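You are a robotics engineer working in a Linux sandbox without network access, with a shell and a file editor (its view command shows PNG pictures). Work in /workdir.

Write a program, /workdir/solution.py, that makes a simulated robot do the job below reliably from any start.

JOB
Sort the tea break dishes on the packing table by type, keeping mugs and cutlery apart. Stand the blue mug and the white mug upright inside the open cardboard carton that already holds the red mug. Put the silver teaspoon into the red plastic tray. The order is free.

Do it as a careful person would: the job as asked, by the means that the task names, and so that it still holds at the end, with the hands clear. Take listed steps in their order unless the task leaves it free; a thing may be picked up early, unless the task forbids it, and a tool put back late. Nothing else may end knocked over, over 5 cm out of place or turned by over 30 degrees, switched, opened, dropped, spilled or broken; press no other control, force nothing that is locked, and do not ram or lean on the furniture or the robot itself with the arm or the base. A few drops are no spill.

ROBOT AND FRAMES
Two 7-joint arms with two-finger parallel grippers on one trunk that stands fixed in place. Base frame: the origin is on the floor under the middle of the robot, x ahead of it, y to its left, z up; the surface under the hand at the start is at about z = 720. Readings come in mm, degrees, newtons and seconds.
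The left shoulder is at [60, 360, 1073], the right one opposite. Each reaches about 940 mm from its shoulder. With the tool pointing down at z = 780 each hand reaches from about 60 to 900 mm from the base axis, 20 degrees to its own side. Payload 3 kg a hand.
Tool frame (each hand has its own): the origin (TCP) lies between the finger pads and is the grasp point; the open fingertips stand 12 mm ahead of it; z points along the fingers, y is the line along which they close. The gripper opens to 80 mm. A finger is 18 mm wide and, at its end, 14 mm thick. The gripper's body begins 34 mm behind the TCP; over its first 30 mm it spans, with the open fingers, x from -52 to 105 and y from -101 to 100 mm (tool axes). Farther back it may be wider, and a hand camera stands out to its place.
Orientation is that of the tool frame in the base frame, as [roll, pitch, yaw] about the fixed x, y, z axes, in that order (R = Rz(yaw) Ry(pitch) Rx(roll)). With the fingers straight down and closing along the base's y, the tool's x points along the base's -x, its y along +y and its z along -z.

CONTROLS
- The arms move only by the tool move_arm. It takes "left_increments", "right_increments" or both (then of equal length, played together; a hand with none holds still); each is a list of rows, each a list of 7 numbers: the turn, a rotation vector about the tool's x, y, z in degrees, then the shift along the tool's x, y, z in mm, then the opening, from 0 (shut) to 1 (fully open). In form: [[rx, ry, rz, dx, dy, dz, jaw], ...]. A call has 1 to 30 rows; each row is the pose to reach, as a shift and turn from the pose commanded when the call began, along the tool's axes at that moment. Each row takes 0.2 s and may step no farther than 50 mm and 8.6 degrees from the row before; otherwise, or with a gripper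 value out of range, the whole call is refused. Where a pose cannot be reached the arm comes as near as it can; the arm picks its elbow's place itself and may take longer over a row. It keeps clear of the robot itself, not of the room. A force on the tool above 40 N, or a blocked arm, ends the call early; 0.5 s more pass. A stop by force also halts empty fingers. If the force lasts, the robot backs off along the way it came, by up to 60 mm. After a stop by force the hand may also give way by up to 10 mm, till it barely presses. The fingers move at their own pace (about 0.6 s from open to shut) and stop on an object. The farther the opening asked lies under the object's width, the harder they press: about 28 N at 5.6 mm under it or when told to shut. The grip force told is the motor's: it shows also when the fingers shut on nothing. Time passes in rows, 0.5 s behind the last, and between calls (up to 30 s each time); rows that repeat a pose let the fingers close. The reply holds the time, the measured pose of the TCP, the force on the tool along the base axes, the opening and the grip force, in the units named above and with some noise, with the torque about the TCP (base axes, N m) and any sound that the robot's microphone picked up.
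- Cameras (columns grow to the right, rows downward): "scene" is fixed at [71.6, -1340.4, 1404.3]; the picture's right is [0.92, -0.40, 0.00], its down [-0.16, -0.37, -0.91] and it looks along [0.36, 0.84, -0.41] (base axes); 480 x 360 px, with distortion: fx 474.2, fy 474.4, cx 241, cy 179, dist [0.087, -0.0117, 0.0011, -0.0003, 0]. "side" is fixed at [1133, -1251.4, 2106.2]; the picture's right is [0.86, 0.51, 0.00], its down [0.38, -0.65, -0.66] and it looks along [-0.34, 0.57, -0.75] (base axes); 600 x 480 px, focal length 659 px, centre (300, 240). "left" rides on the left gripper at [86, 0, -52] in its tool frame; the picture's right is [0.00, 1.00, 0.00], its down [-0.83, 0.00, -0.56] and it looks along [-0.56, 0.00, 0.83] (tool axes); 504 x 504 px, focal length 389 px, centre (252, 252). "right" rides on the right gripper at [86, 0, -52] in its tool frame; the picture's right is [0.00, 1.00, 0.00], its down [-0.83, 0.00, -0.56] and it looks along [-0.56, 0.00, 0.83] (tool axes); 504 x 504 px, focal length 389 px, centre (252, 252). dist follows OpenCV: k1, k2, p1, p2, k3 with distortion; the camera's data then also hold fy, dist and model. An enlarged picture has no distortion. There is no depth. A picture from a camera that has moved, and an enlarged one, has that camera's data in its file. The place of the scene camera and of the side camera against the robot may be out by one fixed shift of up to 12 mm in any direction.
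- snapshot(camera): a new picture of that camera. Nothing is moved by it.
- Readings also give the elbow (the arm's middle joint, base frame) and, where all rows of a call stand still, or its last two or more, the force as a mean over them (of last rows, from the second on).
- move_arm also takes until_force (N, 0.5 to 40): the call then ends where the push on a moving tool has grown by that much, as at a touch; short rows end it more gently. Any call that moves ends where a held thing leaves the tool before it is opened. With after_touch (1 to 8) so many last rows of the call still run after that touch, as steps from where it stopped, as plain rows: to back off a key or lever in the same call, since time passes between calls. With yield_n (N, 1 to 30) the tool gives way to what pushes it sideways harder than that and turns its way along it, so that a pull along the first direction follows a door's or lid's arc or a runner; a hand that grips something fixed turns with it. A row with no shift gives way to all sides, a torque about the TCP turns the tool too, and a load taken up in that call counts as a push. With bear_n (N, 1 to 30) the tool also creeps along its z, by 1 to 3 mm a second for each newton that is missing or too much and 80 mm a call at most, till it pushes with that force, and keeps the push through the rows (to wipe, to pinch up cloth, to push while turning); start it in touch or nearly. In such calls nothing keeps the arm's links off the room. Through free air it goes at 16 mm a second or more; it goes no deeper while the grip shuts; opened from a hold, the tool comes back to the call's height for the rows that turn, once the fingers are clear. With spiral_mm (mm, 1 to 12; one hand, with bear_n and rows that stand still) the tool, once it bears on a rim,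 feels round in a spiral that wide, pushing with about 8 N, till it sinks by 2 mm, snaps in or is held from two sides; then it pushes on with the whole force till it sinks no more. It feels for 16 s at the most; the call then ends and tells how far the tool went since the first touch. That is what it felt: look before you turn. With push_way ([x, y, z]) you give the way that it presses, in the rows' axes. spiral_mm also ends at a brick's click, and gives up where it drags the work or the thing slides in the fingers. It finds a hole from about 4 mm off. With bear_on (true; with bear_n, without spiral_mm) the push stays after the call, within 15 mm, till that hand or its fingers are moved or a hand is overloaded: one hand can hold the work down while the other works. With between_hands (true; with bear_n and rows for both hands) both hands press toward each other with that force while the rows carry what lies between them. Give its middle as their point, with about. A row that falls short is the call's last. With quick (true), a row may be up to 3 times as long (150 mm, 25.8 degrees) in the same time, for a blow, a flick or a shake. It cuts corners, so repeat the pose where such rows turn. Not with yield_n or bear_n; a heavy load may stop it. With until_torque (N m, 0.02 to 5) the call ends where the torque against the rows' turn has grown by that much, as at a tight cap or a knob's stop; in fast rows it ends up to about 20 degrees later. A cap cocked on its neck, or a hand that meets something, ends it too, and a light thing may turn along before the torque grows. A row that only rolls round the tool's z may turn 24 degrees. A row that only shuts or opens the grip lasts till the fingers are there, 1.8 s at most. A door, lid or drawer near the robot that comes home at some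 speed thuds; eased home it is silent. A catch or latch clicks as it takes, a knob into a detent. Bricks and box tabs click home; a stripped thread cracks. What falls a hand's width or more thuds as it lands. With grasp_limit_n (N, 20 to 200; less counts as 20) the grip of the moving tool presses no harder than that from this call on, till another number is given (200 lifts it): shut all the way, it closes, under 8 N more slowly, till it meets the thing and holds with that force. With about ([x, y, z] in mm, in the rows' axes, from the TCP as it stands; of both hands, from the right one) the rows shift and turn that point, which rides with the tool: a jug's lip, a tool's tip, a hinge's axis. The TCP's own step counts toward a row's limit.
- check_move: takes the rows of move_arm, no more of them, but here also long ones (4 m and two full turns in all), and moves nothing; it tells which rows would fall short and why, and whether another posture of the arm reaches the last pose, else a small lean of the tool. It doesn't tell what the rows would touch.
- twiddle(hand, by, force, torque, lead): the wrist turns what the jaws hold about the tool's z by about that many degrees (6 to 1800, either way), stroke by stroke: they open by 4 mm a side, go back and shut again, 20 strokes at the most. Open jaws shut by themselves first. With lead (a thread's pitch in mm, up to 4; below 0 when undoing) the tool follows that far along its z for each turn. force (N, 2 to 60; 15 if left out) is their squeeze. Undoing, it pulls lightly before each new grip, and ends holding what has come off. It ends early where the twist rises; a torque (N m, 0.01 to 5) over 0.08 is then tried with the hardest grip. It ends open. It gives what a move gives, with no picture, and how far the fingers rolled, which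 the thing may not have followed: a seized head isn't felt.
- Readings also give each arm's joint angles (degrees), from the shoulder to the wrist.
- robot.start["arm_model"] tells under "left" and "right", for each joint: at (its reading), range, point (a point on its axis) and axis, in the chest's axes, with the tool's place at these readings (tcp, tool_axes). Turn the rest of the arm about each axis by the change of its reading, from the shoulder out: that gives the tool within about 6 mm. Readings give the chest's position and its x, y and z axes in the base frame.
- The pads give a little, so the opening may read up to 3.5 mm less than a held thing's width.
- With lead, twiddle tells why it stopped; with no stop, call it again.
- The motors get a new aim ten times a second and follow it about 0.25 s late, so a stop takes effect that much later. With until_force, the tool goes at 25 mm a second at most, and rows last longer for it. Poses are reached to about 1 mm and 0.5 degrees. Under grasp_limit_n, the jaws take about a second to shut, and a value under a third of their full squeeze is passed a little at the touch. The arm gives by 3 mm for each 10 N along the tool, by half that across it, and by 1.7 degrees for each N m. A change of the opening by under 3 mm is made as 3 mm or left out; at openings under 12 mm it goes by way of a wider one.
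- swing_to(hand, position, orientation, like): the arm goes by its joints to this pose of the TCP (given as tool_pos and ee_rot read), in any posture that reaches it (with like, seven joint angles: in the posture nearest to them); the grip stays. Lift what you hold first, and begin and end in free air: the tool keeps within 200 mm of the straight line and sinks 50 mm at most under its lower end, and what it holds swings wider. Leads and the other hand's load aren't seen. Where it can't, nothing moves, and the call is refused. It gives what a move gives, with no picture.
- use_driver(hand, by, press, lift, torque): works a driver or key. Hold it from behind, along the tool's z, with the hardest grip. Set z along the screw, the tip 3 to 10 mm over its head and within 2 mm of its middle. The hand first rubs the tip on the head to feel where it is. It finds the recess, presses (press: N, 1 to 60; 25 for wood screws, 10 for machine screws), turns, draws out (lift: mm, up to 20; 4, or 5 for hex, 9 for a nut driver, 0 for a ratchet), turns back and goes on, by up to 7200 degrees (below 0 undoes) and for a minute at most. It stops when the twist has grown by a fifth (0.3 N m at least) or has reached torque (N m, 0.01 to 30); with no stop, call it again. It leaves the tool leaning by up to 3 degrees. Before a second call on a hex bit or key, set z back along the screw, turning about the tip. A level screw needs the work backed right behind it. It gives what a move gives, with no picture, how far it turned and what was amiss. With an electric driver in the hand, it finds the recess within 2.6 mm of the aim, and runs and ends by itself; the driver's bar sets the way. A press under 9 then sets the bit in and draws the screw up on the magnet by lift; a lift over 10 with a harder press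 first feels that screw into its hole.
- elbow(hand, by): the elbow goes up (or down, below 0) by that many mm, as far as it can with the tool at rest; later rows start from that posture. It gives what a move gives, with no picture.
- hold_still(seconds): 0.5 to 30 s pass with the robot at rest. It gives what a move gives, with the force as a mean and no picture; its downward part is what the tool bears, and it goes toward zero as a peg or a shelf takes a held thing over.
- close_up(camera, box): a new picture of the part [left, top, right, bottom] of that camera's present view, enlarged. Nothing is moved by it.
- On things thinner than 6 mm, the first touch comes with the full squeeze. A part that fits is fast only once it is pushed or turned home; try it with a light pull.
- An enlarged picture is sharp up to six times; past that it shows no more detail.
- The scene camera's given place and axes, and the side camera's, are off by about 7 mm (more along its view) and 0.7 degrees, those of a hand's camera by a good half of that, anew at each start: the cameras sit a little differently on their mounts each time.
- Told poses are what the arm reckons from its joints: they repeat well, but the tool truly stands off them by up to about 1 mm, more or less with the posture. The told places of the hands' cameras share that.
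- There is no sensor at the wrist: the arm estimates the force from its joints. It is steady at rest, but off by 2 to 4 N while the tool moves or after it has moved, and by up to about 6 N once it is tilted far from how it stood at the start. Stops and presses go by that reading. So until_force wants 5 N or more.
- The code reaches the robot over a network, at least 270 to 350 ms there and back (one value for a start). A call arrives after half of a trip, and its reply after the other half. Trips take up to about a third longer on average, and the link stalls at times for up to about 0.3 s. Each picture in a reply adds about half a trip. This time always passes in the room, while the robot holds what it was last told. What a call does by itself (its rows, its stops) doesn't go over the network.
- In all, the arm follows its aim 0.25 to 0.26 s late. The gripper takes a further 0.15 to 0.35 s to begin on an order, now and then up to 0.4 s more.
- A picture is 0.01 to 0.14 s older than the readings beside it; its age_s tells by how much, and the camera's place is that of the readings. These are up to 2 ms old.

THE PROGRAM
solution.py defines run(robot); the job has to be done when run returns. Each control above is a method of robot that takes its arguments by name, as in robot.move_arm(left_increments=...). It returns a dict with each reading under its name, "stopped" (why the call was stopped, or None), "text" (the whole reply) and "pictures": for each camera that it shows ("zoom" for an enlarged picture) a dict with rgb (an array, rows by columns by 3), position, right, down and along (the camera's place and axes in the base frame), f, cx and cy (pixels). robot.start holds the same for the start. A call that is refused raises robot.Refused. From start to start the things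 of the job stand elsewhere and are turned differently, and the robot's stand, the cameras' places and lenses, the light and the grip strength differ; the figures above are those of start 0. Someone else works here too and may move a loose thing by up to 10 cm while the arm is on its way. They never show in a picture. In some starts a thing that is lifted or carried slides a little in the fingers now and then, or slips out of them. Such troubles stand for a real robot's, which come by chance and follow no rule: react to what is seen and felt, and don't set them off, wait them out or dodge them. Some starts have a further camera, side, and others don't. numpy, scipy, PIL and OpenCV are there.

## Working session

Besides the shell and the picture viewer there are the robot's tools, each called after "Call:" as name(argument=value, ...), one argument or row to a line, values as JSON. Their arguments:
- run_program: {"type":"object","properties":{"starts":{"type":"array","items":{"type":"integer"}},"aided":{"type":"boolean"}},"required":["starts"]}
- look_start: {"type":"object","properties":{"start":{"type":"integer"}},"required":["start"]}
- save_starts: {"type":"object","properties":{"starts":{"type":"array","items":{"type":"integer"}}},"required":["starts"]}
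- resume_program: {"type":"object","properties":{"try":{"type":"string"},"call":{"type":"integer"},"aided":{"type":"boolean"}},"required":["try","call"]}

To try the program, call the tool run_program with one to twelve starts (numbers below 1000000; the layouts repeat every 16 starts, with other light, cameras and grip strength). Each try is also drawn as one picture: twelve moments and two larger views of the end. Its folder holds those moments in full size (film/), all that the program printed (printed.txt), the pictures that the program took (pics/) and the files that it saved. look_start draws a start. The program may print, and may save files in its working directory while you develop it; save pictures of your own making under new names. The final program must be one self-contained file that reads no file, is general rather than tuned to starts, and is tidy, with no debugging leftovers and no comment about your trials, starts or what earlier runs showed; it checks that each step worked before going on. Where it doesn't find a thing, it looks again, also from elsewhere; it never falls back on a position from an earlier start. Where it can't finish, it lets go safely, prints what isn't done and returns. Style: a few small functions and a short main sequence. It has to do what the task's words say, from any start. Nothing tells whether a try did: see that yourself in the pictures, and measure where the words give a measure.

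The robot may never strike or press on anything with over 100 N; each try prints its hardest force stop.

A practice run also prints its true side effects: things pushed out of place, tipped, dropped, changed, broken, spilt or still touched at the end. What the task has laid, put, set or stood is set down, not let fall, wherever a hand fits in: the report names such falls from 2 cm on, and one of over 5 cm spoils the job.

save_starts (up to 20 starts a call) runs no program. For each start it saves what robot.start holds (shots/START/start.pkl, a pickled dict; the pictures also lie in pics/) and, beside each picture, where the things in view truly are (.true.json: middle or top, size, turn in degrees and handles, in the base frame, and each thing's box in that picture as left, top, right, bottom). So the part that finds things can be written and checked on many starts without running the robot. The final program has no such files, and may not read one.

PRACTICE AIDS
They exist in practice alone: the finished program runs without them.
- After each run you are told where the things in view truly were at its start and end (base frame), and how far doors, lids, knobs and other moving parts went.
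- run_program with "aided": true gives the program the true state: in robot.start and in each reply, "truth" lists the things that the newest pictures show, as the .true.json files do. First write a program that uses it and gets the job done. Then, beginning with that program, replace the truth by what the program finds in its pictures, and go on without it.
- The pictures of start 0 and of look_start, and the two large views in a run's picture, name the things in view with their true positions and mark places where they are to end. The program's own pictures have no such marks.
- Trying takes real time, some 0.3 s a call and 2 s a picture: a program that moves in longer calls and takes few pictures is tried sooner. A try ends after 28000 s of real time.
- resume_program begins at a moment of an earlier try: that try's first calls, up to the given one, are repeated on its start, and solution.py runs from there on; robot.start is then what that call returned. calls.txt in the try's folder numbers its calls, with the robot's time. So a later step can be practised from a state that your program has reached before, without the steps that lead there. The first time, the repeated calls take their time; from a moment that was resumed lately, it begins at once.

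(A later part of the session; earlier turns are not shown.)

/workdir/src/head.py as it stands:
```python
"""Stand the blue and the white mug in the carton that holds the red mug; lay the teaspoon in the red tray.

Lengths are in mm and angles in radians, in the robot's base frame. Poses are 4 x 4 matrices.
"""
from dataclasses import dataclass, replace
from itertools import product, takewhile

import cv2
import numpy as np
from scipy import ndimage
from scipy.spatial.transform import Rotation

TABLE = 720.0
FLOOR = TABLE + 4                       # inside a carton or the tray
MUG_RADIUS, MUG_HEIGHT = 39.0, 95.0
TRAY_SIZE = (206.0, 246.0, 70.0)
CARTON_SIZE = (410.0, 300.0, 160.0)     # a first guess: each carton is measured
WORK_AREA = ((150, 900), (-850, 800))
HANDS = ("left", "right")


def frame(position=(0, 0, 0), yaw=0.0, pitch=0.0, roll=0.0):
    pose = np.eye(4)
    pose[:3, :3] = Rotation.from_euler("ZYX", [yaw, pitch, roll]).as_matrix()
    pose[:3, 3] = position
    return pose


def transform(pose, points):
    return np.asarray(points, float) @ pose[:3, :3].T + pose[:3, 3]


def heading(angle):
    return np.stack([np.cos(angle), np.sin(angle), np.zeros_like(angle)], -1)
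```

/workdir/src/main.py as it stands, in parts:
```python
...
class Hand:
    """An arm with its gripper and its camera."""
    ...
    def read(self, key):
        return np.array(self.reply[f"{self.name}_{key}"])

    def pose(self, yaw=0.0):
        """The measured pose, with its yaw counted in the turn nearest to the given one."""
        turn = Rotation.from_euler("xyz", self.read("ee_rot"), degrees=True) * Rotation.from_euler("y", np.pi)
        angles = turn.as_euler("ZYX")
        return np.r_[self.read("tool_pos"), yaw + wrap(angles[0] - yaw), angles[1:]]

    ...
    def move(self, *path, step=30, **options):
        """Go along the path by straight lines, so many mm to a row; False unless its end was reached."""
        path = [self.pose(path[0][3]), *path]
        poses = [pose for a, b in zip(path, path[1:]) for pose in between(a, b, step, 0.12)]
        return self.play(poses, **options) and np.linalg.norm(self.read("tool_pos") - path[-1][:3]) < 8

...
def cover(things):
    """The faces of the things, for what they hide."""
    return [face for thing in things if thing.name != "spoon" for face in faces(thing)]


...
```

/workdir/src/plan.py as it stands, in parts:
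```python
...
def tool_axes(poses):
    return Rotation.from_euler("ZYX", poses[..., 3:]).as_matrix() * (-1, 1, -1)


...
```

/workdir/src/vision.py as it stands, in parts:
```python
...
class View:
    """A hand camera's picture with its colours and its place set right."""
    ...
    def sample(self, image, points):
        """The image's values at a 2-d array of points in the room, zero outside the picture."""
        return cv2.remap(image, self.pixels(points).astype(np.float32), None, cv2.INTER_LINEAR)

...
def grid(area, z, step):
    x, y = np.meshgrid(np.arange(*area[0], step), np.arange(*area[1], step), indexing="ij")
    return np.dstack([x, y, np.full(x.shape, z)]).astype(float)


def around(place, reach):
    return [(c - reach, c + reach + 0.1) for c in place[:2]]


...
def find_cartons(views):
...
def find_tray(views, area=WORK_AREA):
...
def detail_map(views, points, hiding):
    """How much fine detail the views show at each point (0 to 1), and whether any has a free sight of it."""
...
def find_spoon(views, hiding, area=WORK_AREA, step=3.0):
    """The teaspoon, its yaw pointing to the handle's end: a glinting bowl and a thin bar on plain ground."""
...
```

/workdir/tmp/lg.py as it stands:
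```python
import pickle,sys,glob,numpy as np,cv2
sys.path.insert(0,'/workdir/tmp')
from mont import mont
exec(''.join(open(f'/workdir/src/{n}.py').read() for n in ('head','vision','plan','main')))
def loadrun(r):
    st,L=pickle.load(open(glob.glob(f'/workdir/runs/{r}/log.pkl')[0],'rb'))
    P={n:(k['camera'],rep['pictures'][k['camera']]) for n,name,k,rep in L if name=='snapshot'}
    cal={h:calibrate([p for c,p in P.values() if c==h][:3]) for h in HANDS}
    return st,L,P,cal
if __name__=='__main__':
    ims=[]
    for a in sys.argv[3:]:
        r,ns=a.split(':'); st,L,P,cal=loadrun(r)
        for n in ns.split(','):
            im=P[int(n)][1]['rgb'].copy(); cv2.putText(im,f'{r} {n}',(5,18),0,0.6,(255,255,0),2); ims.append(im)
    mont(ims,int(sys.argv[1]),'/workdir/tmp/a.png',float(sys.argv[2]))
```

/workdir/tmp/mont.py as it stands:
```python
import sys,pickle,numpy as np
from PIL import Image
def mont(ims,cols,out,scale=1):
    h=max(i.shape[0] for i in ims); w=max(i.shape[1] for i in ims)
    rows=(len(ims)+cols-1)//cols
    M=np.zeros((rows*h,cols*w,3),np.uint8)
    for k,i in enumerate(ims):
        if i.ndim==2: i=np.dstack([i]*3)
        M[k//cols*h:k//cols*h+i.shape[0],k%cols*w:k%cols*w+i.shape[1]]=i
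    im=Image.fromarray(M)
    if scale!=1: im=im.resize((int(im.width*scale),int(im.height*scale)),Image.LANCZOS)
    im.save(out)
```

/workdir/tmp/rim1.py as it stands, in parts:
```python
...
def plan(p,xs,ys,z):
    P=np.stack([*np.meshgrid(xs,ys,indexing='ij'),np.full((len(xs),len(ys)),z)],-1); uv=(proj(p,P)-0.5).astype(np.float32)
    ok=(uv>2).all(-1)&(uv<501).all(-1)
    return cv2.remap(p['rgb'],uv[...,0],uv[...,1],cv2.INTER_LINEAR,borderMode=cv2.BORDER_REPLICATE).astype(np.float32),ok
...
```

Call:
run_program(
  starts=[0,1,2,3,4,5,6,7],
)

```text
start 0: the program ran to its end; ended at 305 s after 126 calls; force stops 0; side effects: none; picture: runs/009_start0/film.png
truly, at the start (base frame, mm): mug middle [392.0, -235.0, 767.0], turned -36.0 degrees; open carton top [570.0, 308.0, 724.0], turned -98.0 degrees; mug middle [615.0, -240.0, 767.0], turned -27.0 degrees; teaspoon middle [562.0, 6.0, 727.0], turned 45.0 degrees; reject tray top [563.0, -469.0, 724.0], turned 57.0 degrees; wide carton second end flap middle [533.0, 47.0, 941.0], turned to 135.3 degrees (shut 0.0, open 120.0); wide carton second long flap middle [791.0, 277.0, 904.0], turned to 170.7 degrees (shut 0.0, open 120.0); wide carton middle [570.0, 308.0, 805.0], turned -98.0 degrees; shallow carton first long flap middle [780.0, -353.0, 897.0], turned to 160.6 degrees (shut 0.0, open 120.0); wide carton first long flap middle [383.0, 334.0, 957.0], turned to 120.1 degrees (shut 0.0, open 120.0); mug middle [636.0, 402.0, 771.0], turned -90.0 degrees; reject tray middle [563.0, -469.0, 755.0], turned 57.0 degrees; wide carton first end flap middle [607.0, 569.0, 941.0], turned to 135.3 degrees (shut 0.0, open 120.0)
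truly, at the end (base frame, mm): mug middle [566.0, 327.0, 771.0], turned 110.0 degrees; open carton top [570.0, 308.0, 724.0], turned -98.0 degrees; mug middle [606.0, 193.0, 771.0], turned -40.0 degrees; teaspoon middle [565.0, -510.0, 731.0], turned -78.0 degrees; reject tray top [563.0, -469.0, 724.0], turned 57.0 degrees; wide carton first long flap middle [383.0, 334.0, 957.0], turned to 120.2 degrees (shut 0.0, open 120.0)
truly, parts that move: wide carton second end flap turns from 0 (shut) to 120 (open) degrees: 135.3 at the start, 135.3 to 135.3 on the way, 135.3 at the end; wide carton second long flap turns from 0 (shut) to 120 (open) degrees: 170.7 at the start, 170.7 to 170.8 on the way, 170.8 at the end; shallow carton first long flap turns from 0 (shut) to 120 (open) degrees: 160.6 at the start, 160.6 to 160.6 on the way, 160.6 at the end; wide carton first long flap turns from 0 (shut) to 120 (open) degrees: 120.1 at the start, 120.1 to 120.2 on the way, 120.2 at the end; wide carton first end flap turns from 0 (shut) to 120 (open) degrees: 135.3 at the start, 135.3 to 135.3 on the way, 135.3 at the end
Not done: ['spoon']

start 1: the program ran to its end; ended at 322 s after 132 calls; force stops 0; side effects: none; picture: runs/009_start1/film.png
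truly, at the start (base frame, mm): mug middle [461.0, -44.0, 767.0], turned 156.0 degrees; open carton top [570.0, 395.0, 724.0], turned -98.0 degrees; mug middle [608.0, -120.0, 767.0], turned 0.0 degrees; teaspoon middle [350.0, 85.0, 727.0], turned -90.0 degrees; reject tray top [400.0, -456.0, 724.0], turned 125.0 degrees; wide carton second end flap middle [533.0, 133.0, 941.0], turned to 135.3 degrees (shut 0.0, open 120.0); wide carton second long flap middle [791.0, 364.0, 904.0], turned to 170.7 degrees (shut 0.0, open 120.0); shallow carton first long flap middle [780.0, -266.0, 897.0], turned to 160.6 degrees (shut 0.0, open 120.0); wide carton middle [570.0, 395.0, 805.0], turned -98.0 degrees; wide carton first long flap middle [383.0, 421.0, 957.0], turned to 120.1 degrees (shut 0.0, open 120.0); mug middle [636.0, 489.0, 771.0], turned -90.0 degrees; reject tray middle [400.0, -456.0, 755.0], turned 125.0 degrees; shallow carton first end flap middle [1023.0, -21.0, 905.0], turned to 150.4 degrees (shut 0.0, open 120.0)
truly, at the end (base frame, mm): mug middle [555.0, 387.0, 771.0], turned -157.0 degrees; open carton top [570.0, 395.0, 724.0], turned -98.0 degrees; mug middle [606.0, 278.0, 771.0], turned -39.0 degrees; teaspoon middle [395.0, -457.0, 731.0], turned -9.0 degrees; reject tray top [400.0, -456.0, 724.0], turned 125.0 degrees; wide carton first long flap middle [383.0, 421.0, 957.0], turned to 120.2 degrees (shut 0.0, open 120.0)
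truly, parts that move: wide carton second end flap turns from 0 (shut) to 120 (open) degrees: 135.3 at the start, 135.3 to 135.3 on the way, 135.3 at the end; wide carton second long flap turns from 0 (shut) to 120 (open) degrees: 170.7 at the start, 170.7 to 170.8 on the way, 170.8 at the end; shallow carton first long flap turns from 0 (shut) to 120 (open) degrees: 160.6 at the start, 160.6 to 160.6 on the way, 160.6 at the end; wide carton first long flap turns from 0 (shut) to 120 (open) degrees: 120.1 at the start, 120.1 to 120.2 on the way, 120.2 at the end; shallow carton first end flap turns from 0 (shut) to 120 (open) degrees: 150.4 at the start, 150.4 to 150.4 on the way, 150.4 at the end; wide carton first end flap turns from 0 (shut) to 120 (open) degrees: 135.3 at the start, 135.3 to 135.3 on the way, 135.3 at the end
Not done: []

start 2: the program ran to its end; ended at 329 s after 135 calls; force stops 0; side effects: none; picture: runs/009_start2/film.png
truly, at the start (base frame, mm): mug middle [353.0, -196.0, 767.0], turned 20.0 degrees; open carton top [647.0, 280.0, 724.0], turned -98.0 degrees; mug middle [567.0, -66.0, 767.0], turned -117.0 degrees; teaspoon middle [400.0, -87.0, 727.0], turned 170.0 degrees; reject tray top [494.0, -623.0, 724.0], turned 74.0 degrees; wide carton second end flap middle [610.0, 19.0, 941.0], turned to 135.3 degrees (shut 0.0, open 120.0); wide carton first long flap middle [460.0, 306.0, 957.0], turned to 120.1 degrees (shut 0.0, open 120.0); wide carton middle [647.0, 280.0, 805.0], turned -98.0 degrees; reject tray middle [494.0, -623.0, 755.0], turned 74.0 degrees; shallow carton first long flap middle [857.0, -381.0, 897.0], turned to 160.6 degrees (shut 0.0, open 120.0); wide carton second long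 flap middle [868.0, 249.0, 904.0], turned to 170.7 degrees (shut 0.0, open 120.0)
truly, at the end (base frame, mm): mug middle [639.0, 297.0, 771.0], turned 115.0 degrees; open carton top [647.0, 280.0, 724.0], turned -98.0 degrees; mug middle [600.0, 163.0, 771.0], turned 31.0 degrees; teaspoon middle [492.0, -624.0, 731.0], turned 27.0 degrees; reject tray top [494.0, -623.0, 724.0], turned 74.0 degrees
truly, parts that move: wide carton second end flap turns from 0 (shut) to 120 (open) degrees: 135.3 at the start, 135.3 to 135.3 on the way, 135.3 at the end; wide carton first long flap turns from 0 (shut) to 120 (open) degrees: 120.1 at the start, 120.1 to 120.2 on the way, 120.2 at the end; shallow carton first long flap turns from 0 (shut) to 120 (open) degrees: 160.6 at the start, 160.6 to 160.6 on the way, 160.6 at the end; wide carton second long flap turns from 0 (shut) to 120 (open) degrees: 170.7 at the start, 170.7 to 170.8 on the way, 170.8 at the end; wide carton first end flap turns from 0 (shut) to 120 (open) degrees: 135.3 at the start, 135.3 to 135.3 on the way, 135.3 at the end
Not done: []

start 3: the program ran to its end; ended at 274 s after 112 calls; force stops 0; side effects: none; picture: runs/009_start3/film.png
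truly, at the start (base frame, mm): mug middle [294.0, -232.0, 767.0], turned -121.0 degrees; open carton top [520.0, 241.0, 724.0], turned -98.0 degrees; mug middle [549.0, -116.0, 767.0], turned -58.0 degrees; teaspoon middle [418.0, -176.0, 727.0], turned -118.0 degrees; reject tray top [537.0, -421.0, 724.0], turned -85.0 degrees; wide carton second end flap middle [483.0, -21.0, 941.0], turned to 135.3 degrees (shut 0.0, open 120.0); wide carton second long flap middle [741.0, 210.0, 904.0], turned to 170.7 degrees (shut 0.0, open 120.0); wide carton first long flap middle [333.0, 267.0, 957.0], turned to 120.1 degrees (shut 0.0, open 120.0); reject tray middle [537.0, -421.0, 755.0], turned -85.0 degrees; wide carton middle [520.0, 241.0, 805.0], turned -98.0 degrees; shallow carton first long flap middle [730.0, -420.0, 897.0], turned to 160.6 degrees (shut 0.0, open 120.0); mug middle [586.0, 335.0, 771.0], turned -90.0 degrees; wide carton first end flap middle [557.0, 502.0, 941.0], turned to 135.3 degrees (shut 0.0, open 120.0)
truly, at the end (base frame, mm): mug middle [547.0, 184.0, 771.0], turned -97.0 degrees; open carton top [520.0, 241.0, 724.0], turned -98.0 degrees; mug middle [502.0, 339.0, 771.0], turned -43.0 degrees; teaspoon middle [534.0, -417.0, 731.0], turned -55.0 degrees; reject tray top [537.0, -421.0, 724.0], turned -85.0 degrees; wide carton first end flap middle [557.0, 502.0, 941.0], turned to 135.3 degrees (shut 0.0, open 120.0)
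truly, parts that move: wide carton second end flap turns from 0 (shut) to 120 (open) degrees: 135.3 at the start, 135.3 to 135.3 on the way, 135.3 at the end; wide carton second long flap turns from 0 (shut) to 120 (open) degrees: 170.7 at the start, 170.7 to 170.8 on the way, 170.8 at the end; wide carton first long flap turns from 0 (shut) to 120 (open) degrees: 120.1 at the start, 120.1 to 120.2 on the way, 120.2 at the end; shallow carton first long flap turns from 0 (shut) to 120 (open) degrees: 160.6 at the start, 160.6 to 160.6 on the way, 160.6 at the end; wide carton first end flap turns from 0 (shut) to 120 (open) degrees: 135.3 at the start, 135.3 to 135.3 on the way, 135.3 at the end; shallow carton first end flap turns from 0 (shut) to 120 (open) degrees: 150.4 at the start, 150.4 to 150.4 on the way, 150.4 at the end
Not done: []

start 4: the program ran to its end; ended at 389 s after 164 calls; force stops 0; side effects: mug white tipped; mug white was dropped, not set down; mug was let fall 5 cm into its place; picture: runs/009_start4/film.png
truly, at the start (base frame, mm): mug middle [362.0, -108.0, 767.0], turned 1.0 degrees; open carton top [520.0, 440.0, 724.0], turned -98.0 degrees; mug middle [470.0, 30.0, 767.0], turned -159.0 degrees; teaspoon middle [300.0, 130.0, 727.0], turned -90.0 degrees; reject tray top [540.0, -464.0, 724.0], turned 34.0 degrees; wide carton second end flap middle [483.0, 178.0, 941.0], turned to 135.3 degrees (shut 0.0, open 120.0); wide carton first long flap middle [333.0, 466.0, 957.0], turned to 120.1 degrees (shut 0.0, open 120.0); shallow carton first long flap middle [730.0, -221.0, 897.0], turned to 160.6 degrees (shut 0.0, open 120.0); wide carton middle [520.0, 440.0, 805.0], turned -98.0 degrees;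 wide carton second long flap middle [741.0, 409.0, 904.0], turned to 170.7 degrees (shut 0.0, open 120.0); reject tray middle [540.0, -464.0, 755.0], turned 34.0 degrees; mug middle [586.0, 534.0, 771.0], turned -90.0 degrees
truly, at the end (base frame, mm): mug middle [512.0, 455.0, 771.0], turned 113.0 degrees; open carton top [520.0, 440.0, 724.0], turned -98.0 degrees; mug middle [383.0, 63.0, 751.0], turned -120.0 degrees; teaspoon middle [300.0, 130.0, 727.0], turned -90.0 degrees; reject tray top [540.0, -464.0, 724.0], turned 34.0 degrees; wide carton first long flap middle [333.0, 466.0, 957.0], turned to 120.1 degrees (shut 0.0, open 120.0); wide carton first end flap middle [557.0, 701.0, 941.0], turned to 135.3 degrees (shut 0.0, open 120.0)
truly, parts that move: wide carton second end flap turns from 0 (shut) to 120 (open) degrees: 135.3 at the start, 135.3 to 135.3 on the way, 135.3 at the end; wide carton first long flap turns from 0 (shut) to 120 (open) degrees: 120.1 at the start, 120.1 to 120.1 on the way, 120.1 at the end; shallow carton first long flap turns from 0 (shut) to 120 (open) degrees: 160.6 at the start, 160.6 to 160.6 on the way, 160.6 at the end; wide carton second long flap turns from 0 (shut) to 120 (open) degrees: 170.7 at the start, 170.7 to 170.7 on the way, 170.7 at the end; wide carton first end flap turns from 0 (shut) to 120 (open) degrees: 135.3 at the start, 135.3 to 135.3 on the way, 135.3 at the end
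Not done: ['white', 'spoon']

start 5: the program ran to its end; ended at 453 s after 188 calls; force stops 0; side effects: none; picture: runs/009_start5/film.png
truly, at the start (base frame, mm): mug middle [407.0, -37.0, 767.0], turned 96.0 degrees; open carton top [520.0, 292.0, 724.0], turned -98.0 degrees; mug middle [515.0, -230.0, 767.0], turned 134.0 degrees; teaspoon middle [310.0, -110.0, 727.0], turned 94.0 degrees; reject tray top [359.0, -475.0, 724.0], turned -1.0 degrees; wide carton second end flap middle [483.0, 31.0, 941.0], turned to 135.3 degrees (shut 0.0, open 120.0); wide carton first long flap middle [333.0, 318.0, 957.0], turned to 120.1 degrees (shut 0.0, open 120.0); shallow carton first long flap middle [730.0, -369.0, 897.0], turned to 160.6 degrees (shut 0.0, open 120.0); reject tray middle [359.0, -475.0, 755.0], turned -1.0 degrees; wide carton middle [520.0, 292.0, 805.0], turned -98.0 degrees; wide carton second long flap middle [741.0, 261.0, 904.0], turned to 170.7 degrees (shut 0.0, open 120.0)
truly, at the end (base frame, mm): mug middle [483.0, 415.0, 771.0], turned 136.0 degrees; open carton top [520.0, 292.0, 724.0], turned -98.0 degrees; mug middle [533.0, 259.0, 771.0], turned 177.0 degrees; teaspoon middle [352.0, -475.0, 731.0], turned -31.0 degrees; reject tray top [359.0, -475.0, 724.0], turned -1.0 degrees; wide carton first end flap middle [557.0, 553.0, 941.0], turned to 135.3 degrees (shut 0.0, open 120.0); wide carton first long flap middle [333.0, 318.0, 957.0], turned to 120.2 degrees (shut 0.0, open 120.0)
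truly, parts that move: wide carton second end flap turns from 0 (shut) to 120 (open) degrees: 135.3 at the start, 135.3 to 135.3 on the way, 135.3 at the end; wide carton first long flap turns from 0 (shut) to 120 (open) degrees: 120.1 at the start, 120.1 to 120.2 on the way, 120.2 at the end; shallow carton first long flap turns from 0 (shut) to 120 (open) degrees: 160.6 at the start, 160.6 to 160.6 on the way, 160.6 at the end; wide carton second long flap turns from 0 (shut) to 120 (open) degrees: 170.7 at the start, 170.7 to 170.8 on the way, 170.8 at the end; wide carton first end flap turns from 0 (shut) to 120 (open) degrees: 135.3 at the start, 135.3 to 135.3 on the way, 135.3 at the end
Not done: []

start 6: the program ran to its end; ended at 262 s after 112 calls; force stops 0; side effects: none; picture: runs/009_start6/film.png
truly, at the start (base frame, mm): mug middle [408.0, -26.0, 767.0], turned 1.0 degrees; open carton top [620.0, 458.0, 724.0], turned -98.0 degrees; mug middle [553.0, -5.0, 767.0], turned -6.0 degrees; teaspoon middle [400.0, 148.0, 727.0], turned -90.0 degrees; reject tray top [493.0, -335.0, 724.0], turned 33.0 degrees; wide carton second end flap middle [583.0, 196.0, 941.0], turned to 135.3 degrees (shut 0.0, open 120.0); shallow carton first long flap middle [830.0, -203.0, 897.0], turned to 160.6 degrees (shut 0.0, open 120.0); wide carton second long flap middle [841.0, 427.0, 904.0], turned to 170.7 degrees (shut 0.0, open 120.0); wide carton middle [620.0, 458.0, 805.0], turned -98.0 degrees; wide carton first long flap middle [433.0, 484.0, 957.0], turned to 120.1 degrees (shut 0.0, open 120.0); reject tray middle [493.0, -335.0, 755.0], turned 33.0 degrees; mug middle [686.0, 552.0, 771.0], turned -90.0 degrees; wide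 carton first end flap middle [657.0, 719.0, 941.0], turned to 135.3 degrees (shut 0.0, open 120.0)
truly, at the end (base frame, mm): mug middle [614.0, 473.0, 771.0], turned 111.0 degrees; open carton top [620.0, 458.0, 724.0], turned -98.0 degrees; mug middle [653.0, 336.0, 771.0], turned -55.0 degrees; teaspoon middle [494.0, -337.0, 731.0], turned -12.0 degrees; reject tray top [493.0, -335.0, 724.0], turned 33.0 degrees; wide carton first long flap middle [433.0, 484.0, 957.0], turned to 120.2 degrees (shut 0.0, open 120.0)
truly, parts that move: wide carton second end flap turns from 0 (shut) to 120 (open) degrees: 135.3 at the start, 135.3 to 135.3 on the way, 135.3 at the end; shallow carton first long flap turns from 0 (shut) to 120 (open) degrees: 160.6 at the start, 160.6 to 160.6 on the way, 160.6 at the end; wide carton second long flap turns from 0 (shut) to 120 (open) degrees: 170.7 at the start, 170.7 to 170.8 on the way, 170.8 at the end; wide carton first long flap turns from 0 (shut) to 120 (open) degrees: 120.1 at the start, 120.1 to 120.2 on the way, 120.2 at the end; wide carton first end flap turns from 0 (shut) to 120 (open) degrees: 135.3 at the start, 135.3 to 135.3 on the way, 135.3 at the end
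Not done: ['spoon']

start 7: the program ran to its end; ended at 346 s after 147 calls; force stops 0; side effects: none; picture: runs/009_start7/film.png
truly, at the start (base frame, mm): mug middle [330.0, -247.0, 767.0], turned -168.0 degrees; open carton top [570.0, 217.0, 724.0], turned -98.0 degrees; mug middle [508.0, -281.0, 767.0], turned -132.0 degrees; teaspoon middle [501.0, -130.0, 727.0], turned -156.0 degrees; reject tray top [615.0, -503.0, 724.0], turned 3.0 degrees; wide carton second end flap middle [533.0, -44.0, 941.0], turned to 135.3 degrees (shut 0.0, open 120.0); wide carton second long flap middle [791.0, 186.0, 904.0], turned to 170.7 degrees (shut 0.0, open 120.0); reject tray middle [615.0, -503.0, 755.0], turned 3.0 degrees; shallow carton first long flap middle [780.0, -444.0, 897.0], turned to 160.6 degrees (shut 0.0, open 120.0); wide carton middle [570.0, 217.0, 805.0], turned -98.0 degrees; wide carton first long flap middle [383.0, 243.0, 957.0], turned to 120.1 degrees (shut 0.0, open 120.0); shallow carton first end flap middle [1023.0, -199.0, 905.0], turned to 150.4 degrees (shut 0.0, open 120.0); mug middle [636.0, 311.0, 771.0], turned -90.0 degrees
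truly, at the end (base frame, mm): mug middle [559.0, 199.0, 771.0], turned -130.0 degrees; open carton top [570.0, 217.0, 724.0], turned -98.0 degrees; mug middle [604.0, 66.0, 771.0], turned -25.0 degrees; teaspoon middle [595.0, -509.0, 731.0], turned 152.0 degrees; reject tray top [615.0, -503.0, 724.0], turned 3.0 degrees
truly, parts that move: wide carton second end flap turns from 0 (shut) to 120 (open) degrees: 135.3 at the start, 135.3 to 135.3 on the way, 135.3 at the end; wide carton second long flap turns from 0 (shut) to 120 (open) degrees: 170.7 at the start, 170.7 to 170.8 on the way, 170.8 at the end; shallow carton first long flap turns from 0 (shut) to 120 (open) degrees: 160.6 at the start, 160.6 to 160.6 on the way, 160.6 at the end; wide carton first long flap turns from 0 (shut) to 120 (open) degrees: 120.1 at the start, 120.1 to 120.2 on the way, 120.2 at the end; shallow carton first end flap turns from 0 (shut) to 120 (open) degrees: 150.4 at the start, 150.4 to 150.4 on the way, 150.4 at the end; wide carton first end flap turns from 0 (shut) to 120 (open) degrees: 135.3 at the start, 135.3 to 135.3 on the way, 135.3 at the end; shallow carton second end flap turns from 0 (shut) to 120 (open) degrees: 150.4 at the start, 150.4 to 150.4 on the way, 150.4 at the end
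Not done: ['spoon']
```

```bash
cd /workdir; cat > tmp/sum.sh <<'E'
#!/bin/sh
for d in "$@"; do echo "== $d"; grep -E "^  (plan|find_rim|find_handle|take -> F|set_down -> F)|stopped|short|heard|REFUS" runs/$d/trace.txt | grep -v "changed by as much\|changed by as\|force on the tool ch" | sed -E 's/ F \[[^]]*\]//; s/ hov \[[^]]*\]//; s/ \([0-9]+s\)//' | cut -c1-170; done
E
chmod +x tmp/sum.sh; tmp/sum.sh 009_start4 009_start5 009_start1 009_start2; grep -A14 "find_rim -> white" runs/009_start4/trace.txt | head -40 | cut -c1-170
```

```text
== 009_start4
  plan_move -> left cost 11 low False pick [306, -109, 794, 270, 0, 0] place [532, 406, 798, 382, 0, 0]
  find_rim -> blue[346, -108]@0
  plan_move -> left cost 45 low False pick [523, 28, 800, 261, 20, 0] place [500, 357, 804, 292, 20, 0]
  find_rim -> white[488, 37]@-159
59 move_ l 144.5 [521.1, 7.6, 855.7] w 0.0 24.9 stopped in row 3 (left hand): the held thing left the tool; the commanded p
  plan_move -> right cost 107 low True pick [300, 146, 735, 90, -20, 0] place [542, -450, 739, 79, -20, 0]
  find_handle -> spoon[301, 131]@90
  take -> False
  plan_move -> right cost 106 low True pick [300, 143, 735, 90, -20, 0] place [542, -450, 739, 79, -20, 0]
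  find_handle -> spoon[301, 128]@90
  take -> False
== 009_start5
  plan_move -> left cost 39 low False pick [365, -59, 802, 276, 30, 0] place [488, 273, 806, 307, 30, 0]
  find_rim -> None
  take -> False
  plan_move -> left cost 53 low False pick [346, -155, 797, 336, 10, 0] place [522, 259, 801, 367, 10, 0]
  find_rim -> blue[367, -120]@96
48 move_ l 109.0 [363.8, -163.3, 905.1] w 0.0 21.5 stopped in row 3 (left hand): the held thing left the tool; the commanded p
  plan_move -> None
  plan_move -> left cost 19 low False pick [531, -207, 794, 345, 0, 0] place [529, 285, 798, 397, 0, 0]
  find_rim -> white[523, -240]@135
  plan_move -> left cost 66 low False pick [371, -223, 794, 201, 0, 0] place [516, 374, 798, 217, 0, 0]
  find_rim -> blue[364, -188]@111
  plan_move -> left cost 115 low True pick [306, -133, 734, 276, 10, 0] place [358, -221, 734, 270, 10, 0]
  find_handle -> spoon[309, -102]@-84
  plan_move -> right cost 61 low True pick [351, -211, 735, 450, 20, 0] place [341, -469, 739, 329, 20, 0]
  find_handle -> spoon[355, -196]@-90
== 009_start1
  plan_move -> left cost 13 low False pick [462, -86, 794, 336, 0, 0] place [584, 362, 798, 382, 0, 0]
  find_rim -> blue[476, -51]@156
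  plan_move -> left cost 36 low False pick [553, -121, 794, 270, 0, 0] place [565, 311, 798, 232, 0, 0]
  find_rim -> white[588, -115]@0
  plan_move -> right cost 105 low True pick [351, 92, 734, 90, -10, 0] place [383, -455, 738, 170, -10, 0]
  find_handle -> None
  take -> False
  plan_move -> right cost 111 low True pick [453, 88, 735, 66, -20, 0] place [383, -455, 739, 170, -20, 0]
  find_handle -> spoon[445, 75]@66
== 009_start2
  plan_move -> left cost 10 low False pick [303, -214, 794, 291, 0, 0] place [660, 247, 798, 382, 0, 0]
  find_rim -> None
  take -> False
  plan_move -> left cost 10 low False pick [390, -257, 794, 285, 0, 0] place [660, 248, 798, 382, 0, 0]
  find_rim -> blue[424, -249]@15
  plan_move -> left cost 90 low False pick [604, -73, 805, 228, 40, 0] place [576, 186, 809, 382, 40, 0]
  find_rim -> white[574, -53]@-117
  plan_move -> right cost 51 low True pick [411, -87, 734, 534, 10, 0] place [483, -630, 738, 389, 10, 0]
  find_handle -> spoon[396, -88]@-6
  find_rim -> white[488, 37]@-159 (0s)
56 move_ l 136.8 [521.0, 6.8, 856.9] w 39.9 0.1 F [-1.0, -1.9, -0.7] 
57 move_ l 141.0 [524.1, 27.3, 799.6] w 39.9 0.0 F [-1.0, -1.2, 1.3] 
58 move_ l 142.9 [524.1, 27.6, 799.9] w 5.7 32.0 F [-0.5, -0.7, 3.4] 
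  take -> True (28s)
59 move_ l 144.5 [521.1, 7.6, 855.7] w 0.0 24.9 F [1.1, -2.0, -0.7] stopped in row 3 (left hand): the held thing left the tool; the commanded p
60 move_ l 147.2 [521.4, 7.9, 855.5] w 39.9 0.0 F [0.9, -2.7, -0.7] 
61 move_ l 150.2 [516.4, -7.9, 1140.5] w 39.9 0.0 F [-1.0, -2.1, 0.9] 
62 swing l 153.8 [329.7, 599.7, 1300.2] w 39.9 0.0 F [-1.2, -0.3, 1.2] 
63 move_ l 157.4 [429.0, 100.0, 1399.7] w 80.1 0.1 F [-2.4, -1.0, 0.4] 
64 snap left
65 move_ l 160.4 [520.1, 420.0, 1359.6] w 80.1 0.1 F [-2.2, -1.7, -2.7] 
66 snap left
67 move_ l 163.0 [429.0, 329.4, 1400.4] w 80.1 0.0 F [-3.3, -1.1, 0.0] 
68 snap left
```

View /workdir/runs/009_start4/film.png

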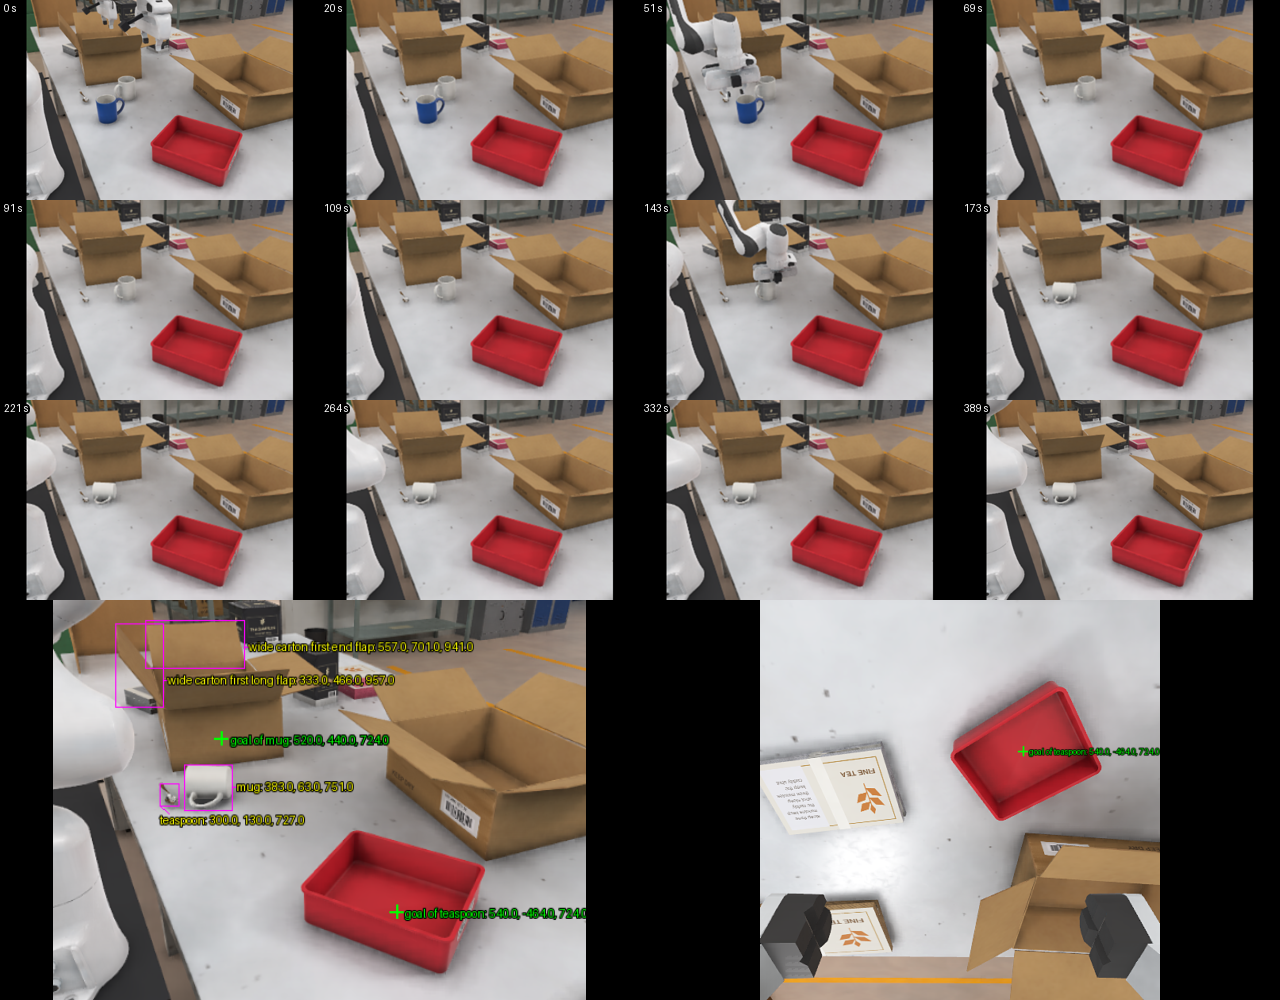

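```bash
cd /workdir; cp solution.py tmp/sol_009.py; cat src/head.py src/vision.py src/plan.py src/main.py > solution.py; cat >> solution.py <<'E'

def run(robot):
    from PIL import Image
    h=Hand.__new__(Hand); h.robot,h.name,h.reply,h.opening=robot,'left',robot.start,0
    p=h.pose(); up=-tool_axes(p)[:,2]; ims=[]
    for k in range(1,9):
        q=p.copy(); q[:3]+=up*10*k
        ok=h.move(q,step=3)
        print(k,h.reply['t'],h.read('tool_pos'),h.read('grip_width'),h.read('gripper_force'),h.read('force'),h.reply['stopped'])
        ims.append(robot.close_up(camera='scene',box=[130,90,250,210])['pictures']['zoom']['rgb'])
    Image.fromarray(np.vstack([np.hstack(ims[:4]),np.hstack(ims[4:])])).save('zoom.png')
E
```

```text
(no output)
```

Call:
resume_program(
  try="009_start4",
  call=58,
)

```text
start 4: the program ran to its end; ended at 162 s after 16 calls; force stops 0; side effects: mug white is still touched; picture: runs/010_start4/film.png
truly, at the start (base frame, mm): mug middle [362.0, -108.0, 767.0], turned 1.0 degrees; open carton top [520.0, 440.0, 724.0], turned -98.0 degrees; mug middle [470.0, 30.0, 767.0], turned -159.0 degrees; teaspoon middle [300.0, 130.0, 727.0], turned -90.0 degrees; reject tray top [540.0, -464.0, 724.0], turned 34.0 degrees; wide carton second end flap middle [483.0, 178.0, 941.0], turned to 135.3 degrees (shut 0.0, open 120.0); wide carton first long flap middle [333.0, 466.0, 957.0], turned to 120.1 degrees (shut 0.0, open 120.0); shallow carton first long flap middle [730.0, -221.0, 897.0], turned to 160.6 degrees (shut 0.0, open 120.0); wide carton middle [520.0, 440.0, 805.0], turned -98.0 degrees; wide carton second long flap middle [741.0, 409.0, 904.0], turned to 170.7 degrees (shut 0.0, open 120.0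); reject tray middle [540.0, -464.0, 755.0], turned 34.0 degrees; mug middle [586.0, 534.0, 771.0], turned -90.0 degrees
truly, at the end (base frame, mm): mug middle [512.0, 455.0, 771.0], turned 113.0 degrees; open carton top [520.0, 440.0, 724.0], turned -98.0 degrees; mug middle [473.0, 2.0, 812.0], turned -151.0 degrees; teaspoon middle [300.0, 130.0, 727.0], turned -90.0 degrees; reject tray top [540.0, -464.0, 724.0], turned 34.0 degrees; wide carton second end flap middle [483.0, 178.0, 941.0], turned to 135.3 degrees (shut 0.0, open 120.0); shallow carton first long flap middle [730.0, -221.0, 897.0], turned to 160.6 degrees (shut 0.0, open 120.0)
truly, parts that move: wide carton second end flap turns from 0 (shut) to 120 (open) degrees: 135.3 at the start, 135.3 to 135.3 on the way, 135.3 at the end; wide carton first long flap turns from 0 (shut) to 120 (open) degrees: 120.1 at the start, 120.1 to 120.1 on the way, 120.1 at the end; shallow carton first long flap turns from 0 (shut) to 120 (open) degrees: 160.6 at the start, 160.6 to 160.6 on the way, 160.6 at the end; wide carton second long flap turns from 0 (shut) to 120 (open) degrees: 170.7 at the start, 170.7 to 170.7 on the way, 170.7 at the end; wide carton first end flap turns from 0 (shut) to 120 (open) degrees: 135.3 at the start, 135.3 to 135.3 on the way, 135.3 at the end
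1 145.3 [524.7  25.3 808.9] 5.7 31.9 [ 0.7 -1.2 -4.2] None
2 147.5 [522.5  20.7 818.2] 5.4 32.2 [-1.2 -0.8 -2.3] None
3 149.7 [523.1  17.3 828.5] 5.4 32.1 [-2.5 -1.6 -3. ] None
4 152.0 [522.3  13.8 837.6] 5.4 31.5 [-0.5 -1.5 -2.7] None
5 154.2 [521.6  11.  847. ] 3.3 32.4 [-1.4 -1.  -3.6] None
6 156.4 [521.4   7.1 856.9] 3.3 33.1 [-1.1 -2.  -2.6] None
7 158.7 [521.6   3.7 865.6] 3.3 32.5 [ 0.3 -3.1 -3.9] None
8 160.9 [5.196e+02 6.000e-01 8.756e+02] 3.3 32.5 [-0.7 -3.4 -2.9] None
```

```bash
cd /workdir; python -c "
from PIL import Image
im=Image.open('runs/010_start4/zoom.png'); print(im.size); im.thumbnail((1600,1000)); im.save('tmp/a.png')"
```

```text
(1920, 716)
```

View /workdir/tmp/a.png

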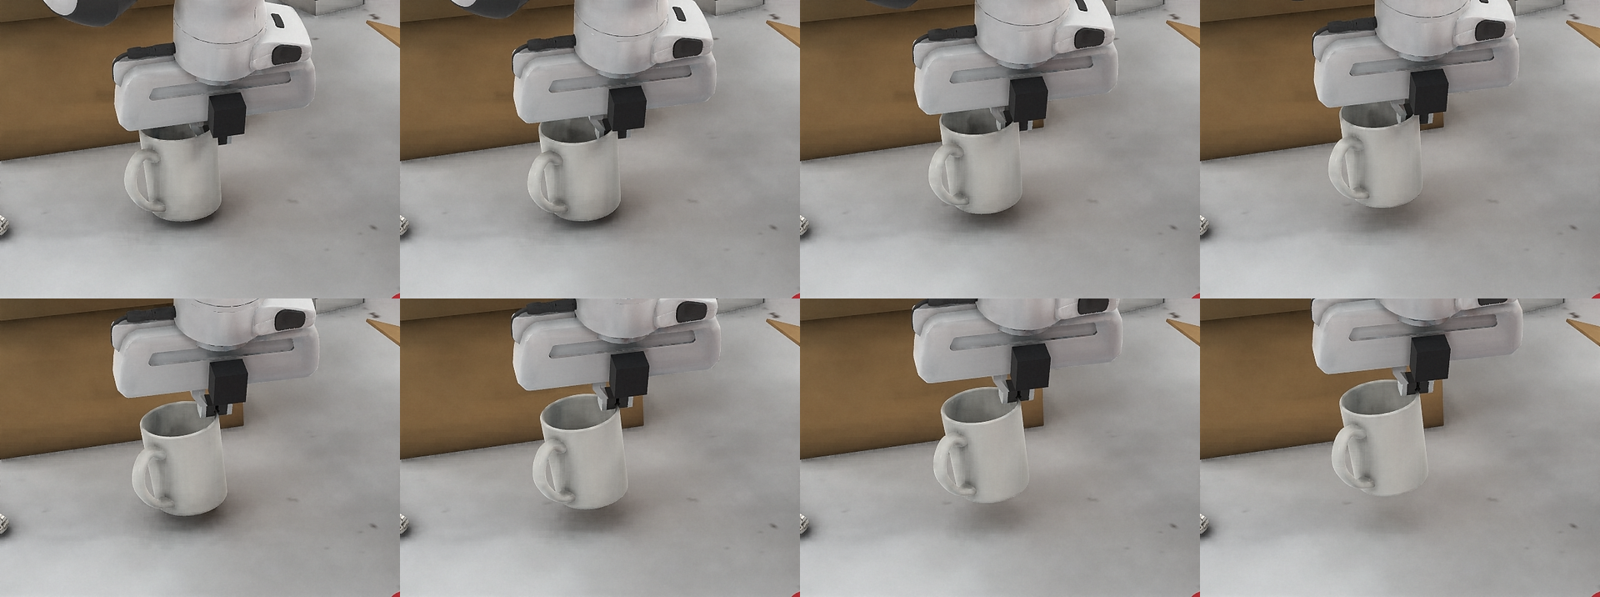

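```bash
cd /workdir; cat > tmp/slides.py <<'E'
import re,sys,glob
for f in sorted(sum([glob.glob(f'runs/{a}_*/trace.txt') for a in sys.argv[1:]],[])):
    print(f.split('/')[1],end=': '); plan=None; ws=[]; last=None
    for l in open(f):
        m=re.search(r'plan_move -> (\w+).* pick \[(.*?)\].*place \[(.*?)\]',l)
        if m: plan=(eval(m[2]),eval(m[3])); ws=[]
        m=re.match(r'\d+ move_ \w [\d.]+ \[(.*?)\] w ([\d.]+) ([\d.]+)',l)
        if m and plan:
            z=eval(m[1])[2]; w=float(m[2])
            if w<20: ws.append(w); last=(z,float(m[3]))
            elif ws:
                print(f"[{'spoon' if plan[0][2]<760 else 'mug'} p{plan[0][4]} w{ws[0]}->{ws[-1]} F{last[1]:.0f} "+(f"dz {last[0]-plan[1][2]:.0f}]" if ws[-1]>0.5 else f"LOST z{last[0]:.0f}]"),end=' '); ws=[]
    print()
E
python tmp/slides.py 008 009
```

```text
008_start0: [mug p0 w6.0->5.7 F29 dz 2] [mug p0 w5.7->5.7 F28 dz 1] 
008_start12: [mug p0 w4.4->4.2 F41 dz 1] [mug p0 w5.9->5.7 F42 dz 13] 
008_start13: [mug p0 w5.9->5.8 F23 dz 1] [mug p-40 w6.5->6.5 F24 dz 2] 
008_start9: [mug p0 w6.0->6.0 F42 dz 9] [mug p0 w5.3->4.4 F42 dz 3] [spoon p-10 w5.5->0.0 F32 LOST z1120] [spoon p-10 w4.8->4.8 F42 dz -0] 
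009_start0: [mug p0 w6.0->6.0 F28 dz 2] [mug p0 w6.0->6.0 F28 dz 2] [spoon p20 w7.5->7.5 F28 dz 1] 
009_start1: [mug p0 w4.3->4.3 F32 dz 0] [mug p0 w5.9->5.9 F32 dz 1] [spoon p-20 w6.2->6.2 F32 dz 0] 
009_start2: [mug p0 w6.0->6.0 F22 dz 1] [mug p40 w6.7->6.4 F22 dz 3] [spoon p10 w6.0->6.0 F22 dz 0] 
009_start3: [mug p0 w4.6->4.6 F38 dz 2] [mug p40 w6.3->6.3 F38 dz 2] [spoon p0 w6.1->6.1 F38 dz 0] 
009_start4: [mug p0 w6.0->6.0 F32 dz 0] [mug p20 w5.7->0.0 F25 LOST z856] 
009_start5: [mug p10 w4.8->0.0 F22 LOST z905] [mug p0 w6.0->6.0 F27 dz 2] [mug p0 w5.6->5.0 F27 dz 2] [spoon p10 w6.4->6.4 F27 dz 0] [spoon p20 w6.0->6.0 F27 dz 0] 
009_start6: [mug p0 w5.9->5.9 F42 dz 1] [mug p0 w4.8->4.8 F42 dz 2] [spoon p-20 w6.2->6.2 F42 dz -0] 
009_start7: [mug p0 w4.6->4.6 F23 dz 1] [mug p0 w5.7->4.2 F23 dz 16] [spoon p20 w6.8->6.8 F23 dz -0] 
```

```bash
cd /workdir; cat > tmp/t17.py <<'E'
from lg import *
ims=[]
for s in (0,1,2,3,5,6,7):
    st,L,P,cal=loadrun(f'009_start{s}'); ns=list(P)
    k=12 if s in (0,6,7) else 6
    V=[View(P[n][1],*cal[P[n][0]]) for n in ns[-k:]][:6]
    tray=find_tray(V); C=find_cartons(V)
    sp=find_spoon(V,cover(C),around(tray.place,200)); a=find_spoon.last
    sp2=find_spoon(V,cover(C+[tray])); print(s,round(a,2),sp and sp.place,'outside',round(find_spoon.last,2))
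    d,seen=detail_map(V,grid(around(tray.place,150),731,1.0),cover(C)); ims.append((d*255).astype(np.uint8))
    if s in (0,6,7):
        for v in V[3:]: ims.append(np.clip(v.sample(v.rgb,grid(around(tray.place,150),731,1.0))*180,0,255).astype(np.uint8))
mont(ims,4,'tmp/a.png')
E
python tmp/t17.py
```

```text
0 0.26 None outside 0.16
1 0.33 [ 395.58145592 -459.55308769  720.        ] outside 0.16
2 0.56 [ 498.11018245 -621.80599952  720.        ] outside 0.21
3 0.57 [ 535.06361697 -415.73129024  720.        ] outside 0.16
5 0.59 [ 349.00466834 -478.78868498  720.        ] outside 0.15
6 0.12 None outside 0.44
7 0.16 None outside 0.26
```

View /workdir/tmp/a.png

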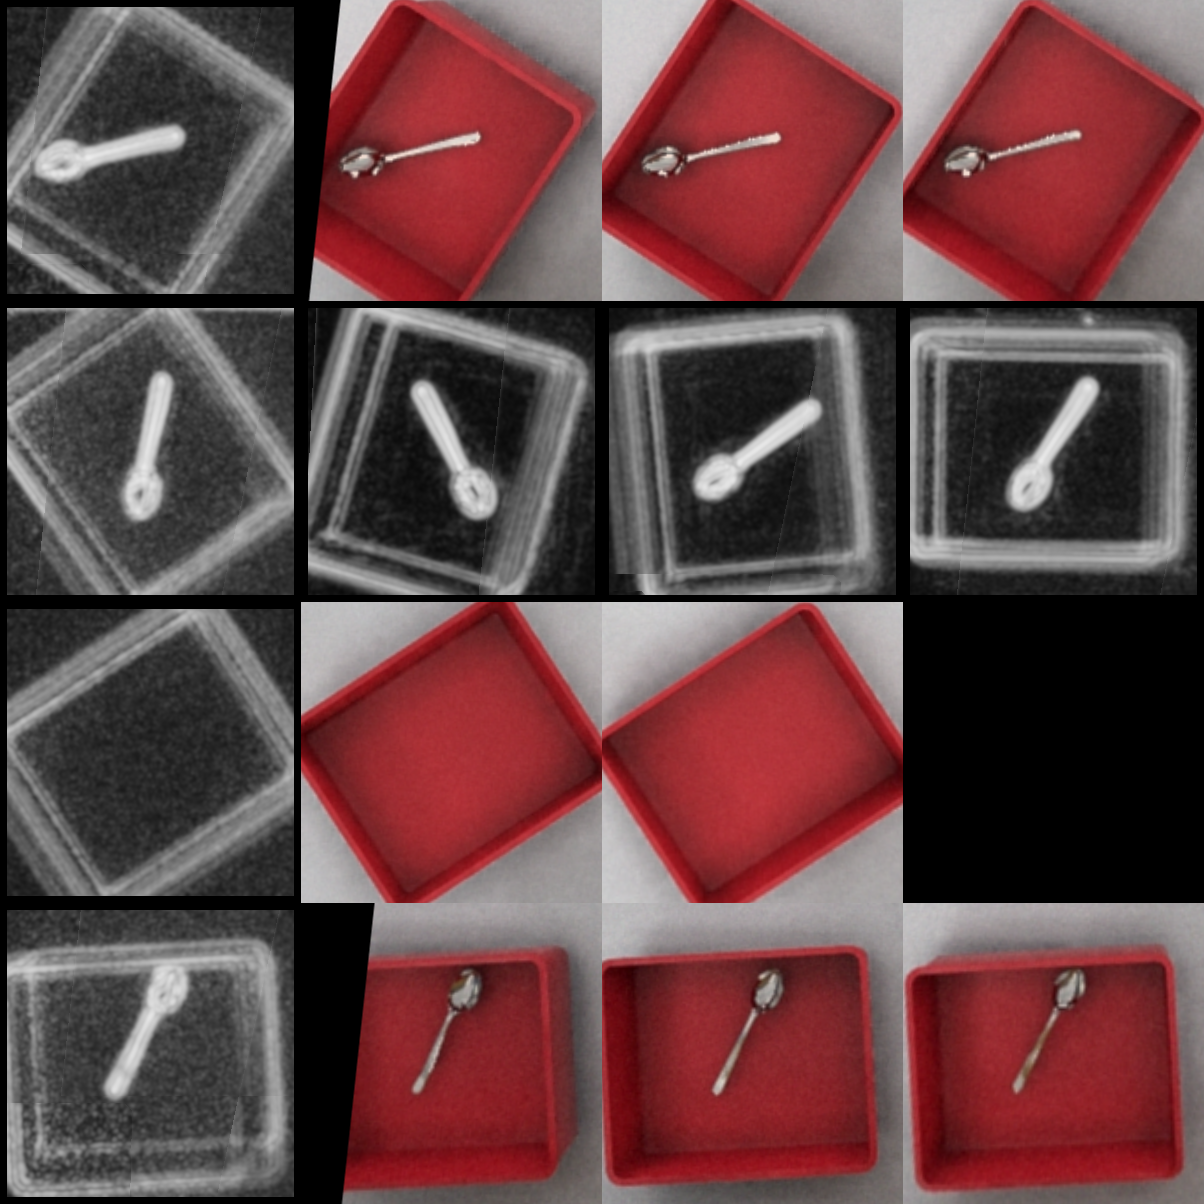

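```bash
cd /workdir; tail -4 runs/009_start6/trace.txt | cut -c1-250; cat > tmp/t18.py <<'E'
from lg import *
st,L,P,cal=loadrun('009_start6'); ns=list(P)
V=[View(P[n][1],*cal[P[n][0]]) for n in ns[-6:]]
tray=find_tray(V); C=find_cartons(V); sp=find_spoon(V,cover(C+[tray])); print(find_spoon.last,sp)
d,seen=detail_map(V,grid(WORK_AREA,727,2.0),cover(C+[tray]))
mont([(d*255).astype(np.uint8),np.clip(V[5].sample(V[5].rgb,grid(WORK_AREA,727,2.0))*180,0,255).astype(np.uint8)],1,'tmp/a.png')
E
python tmp/t18.py
```

```text
112 move_ r 261.5 [329.4, -600.3, 1301.1] w 80.0 0.2 F [1.8, 0.3, 1.0] 
  find_spoon -> spoon[180, 431]@-84 (3s)
  find_things -> red[690, 572]@-90 blue[624, 458]@111 white[646, 351]@-54 carton[620, 458]@82 carton[1059, -224]@85 tray[492, -337]@33 spoon[180, 431]@-84 (5s)
  plan_move -> None (0s)
0.296206534366077 Thing(name='spoon', place=array([180., 431., 720.]), yaw=np.float64(4.817108735504349), size=(), flaps=())
```

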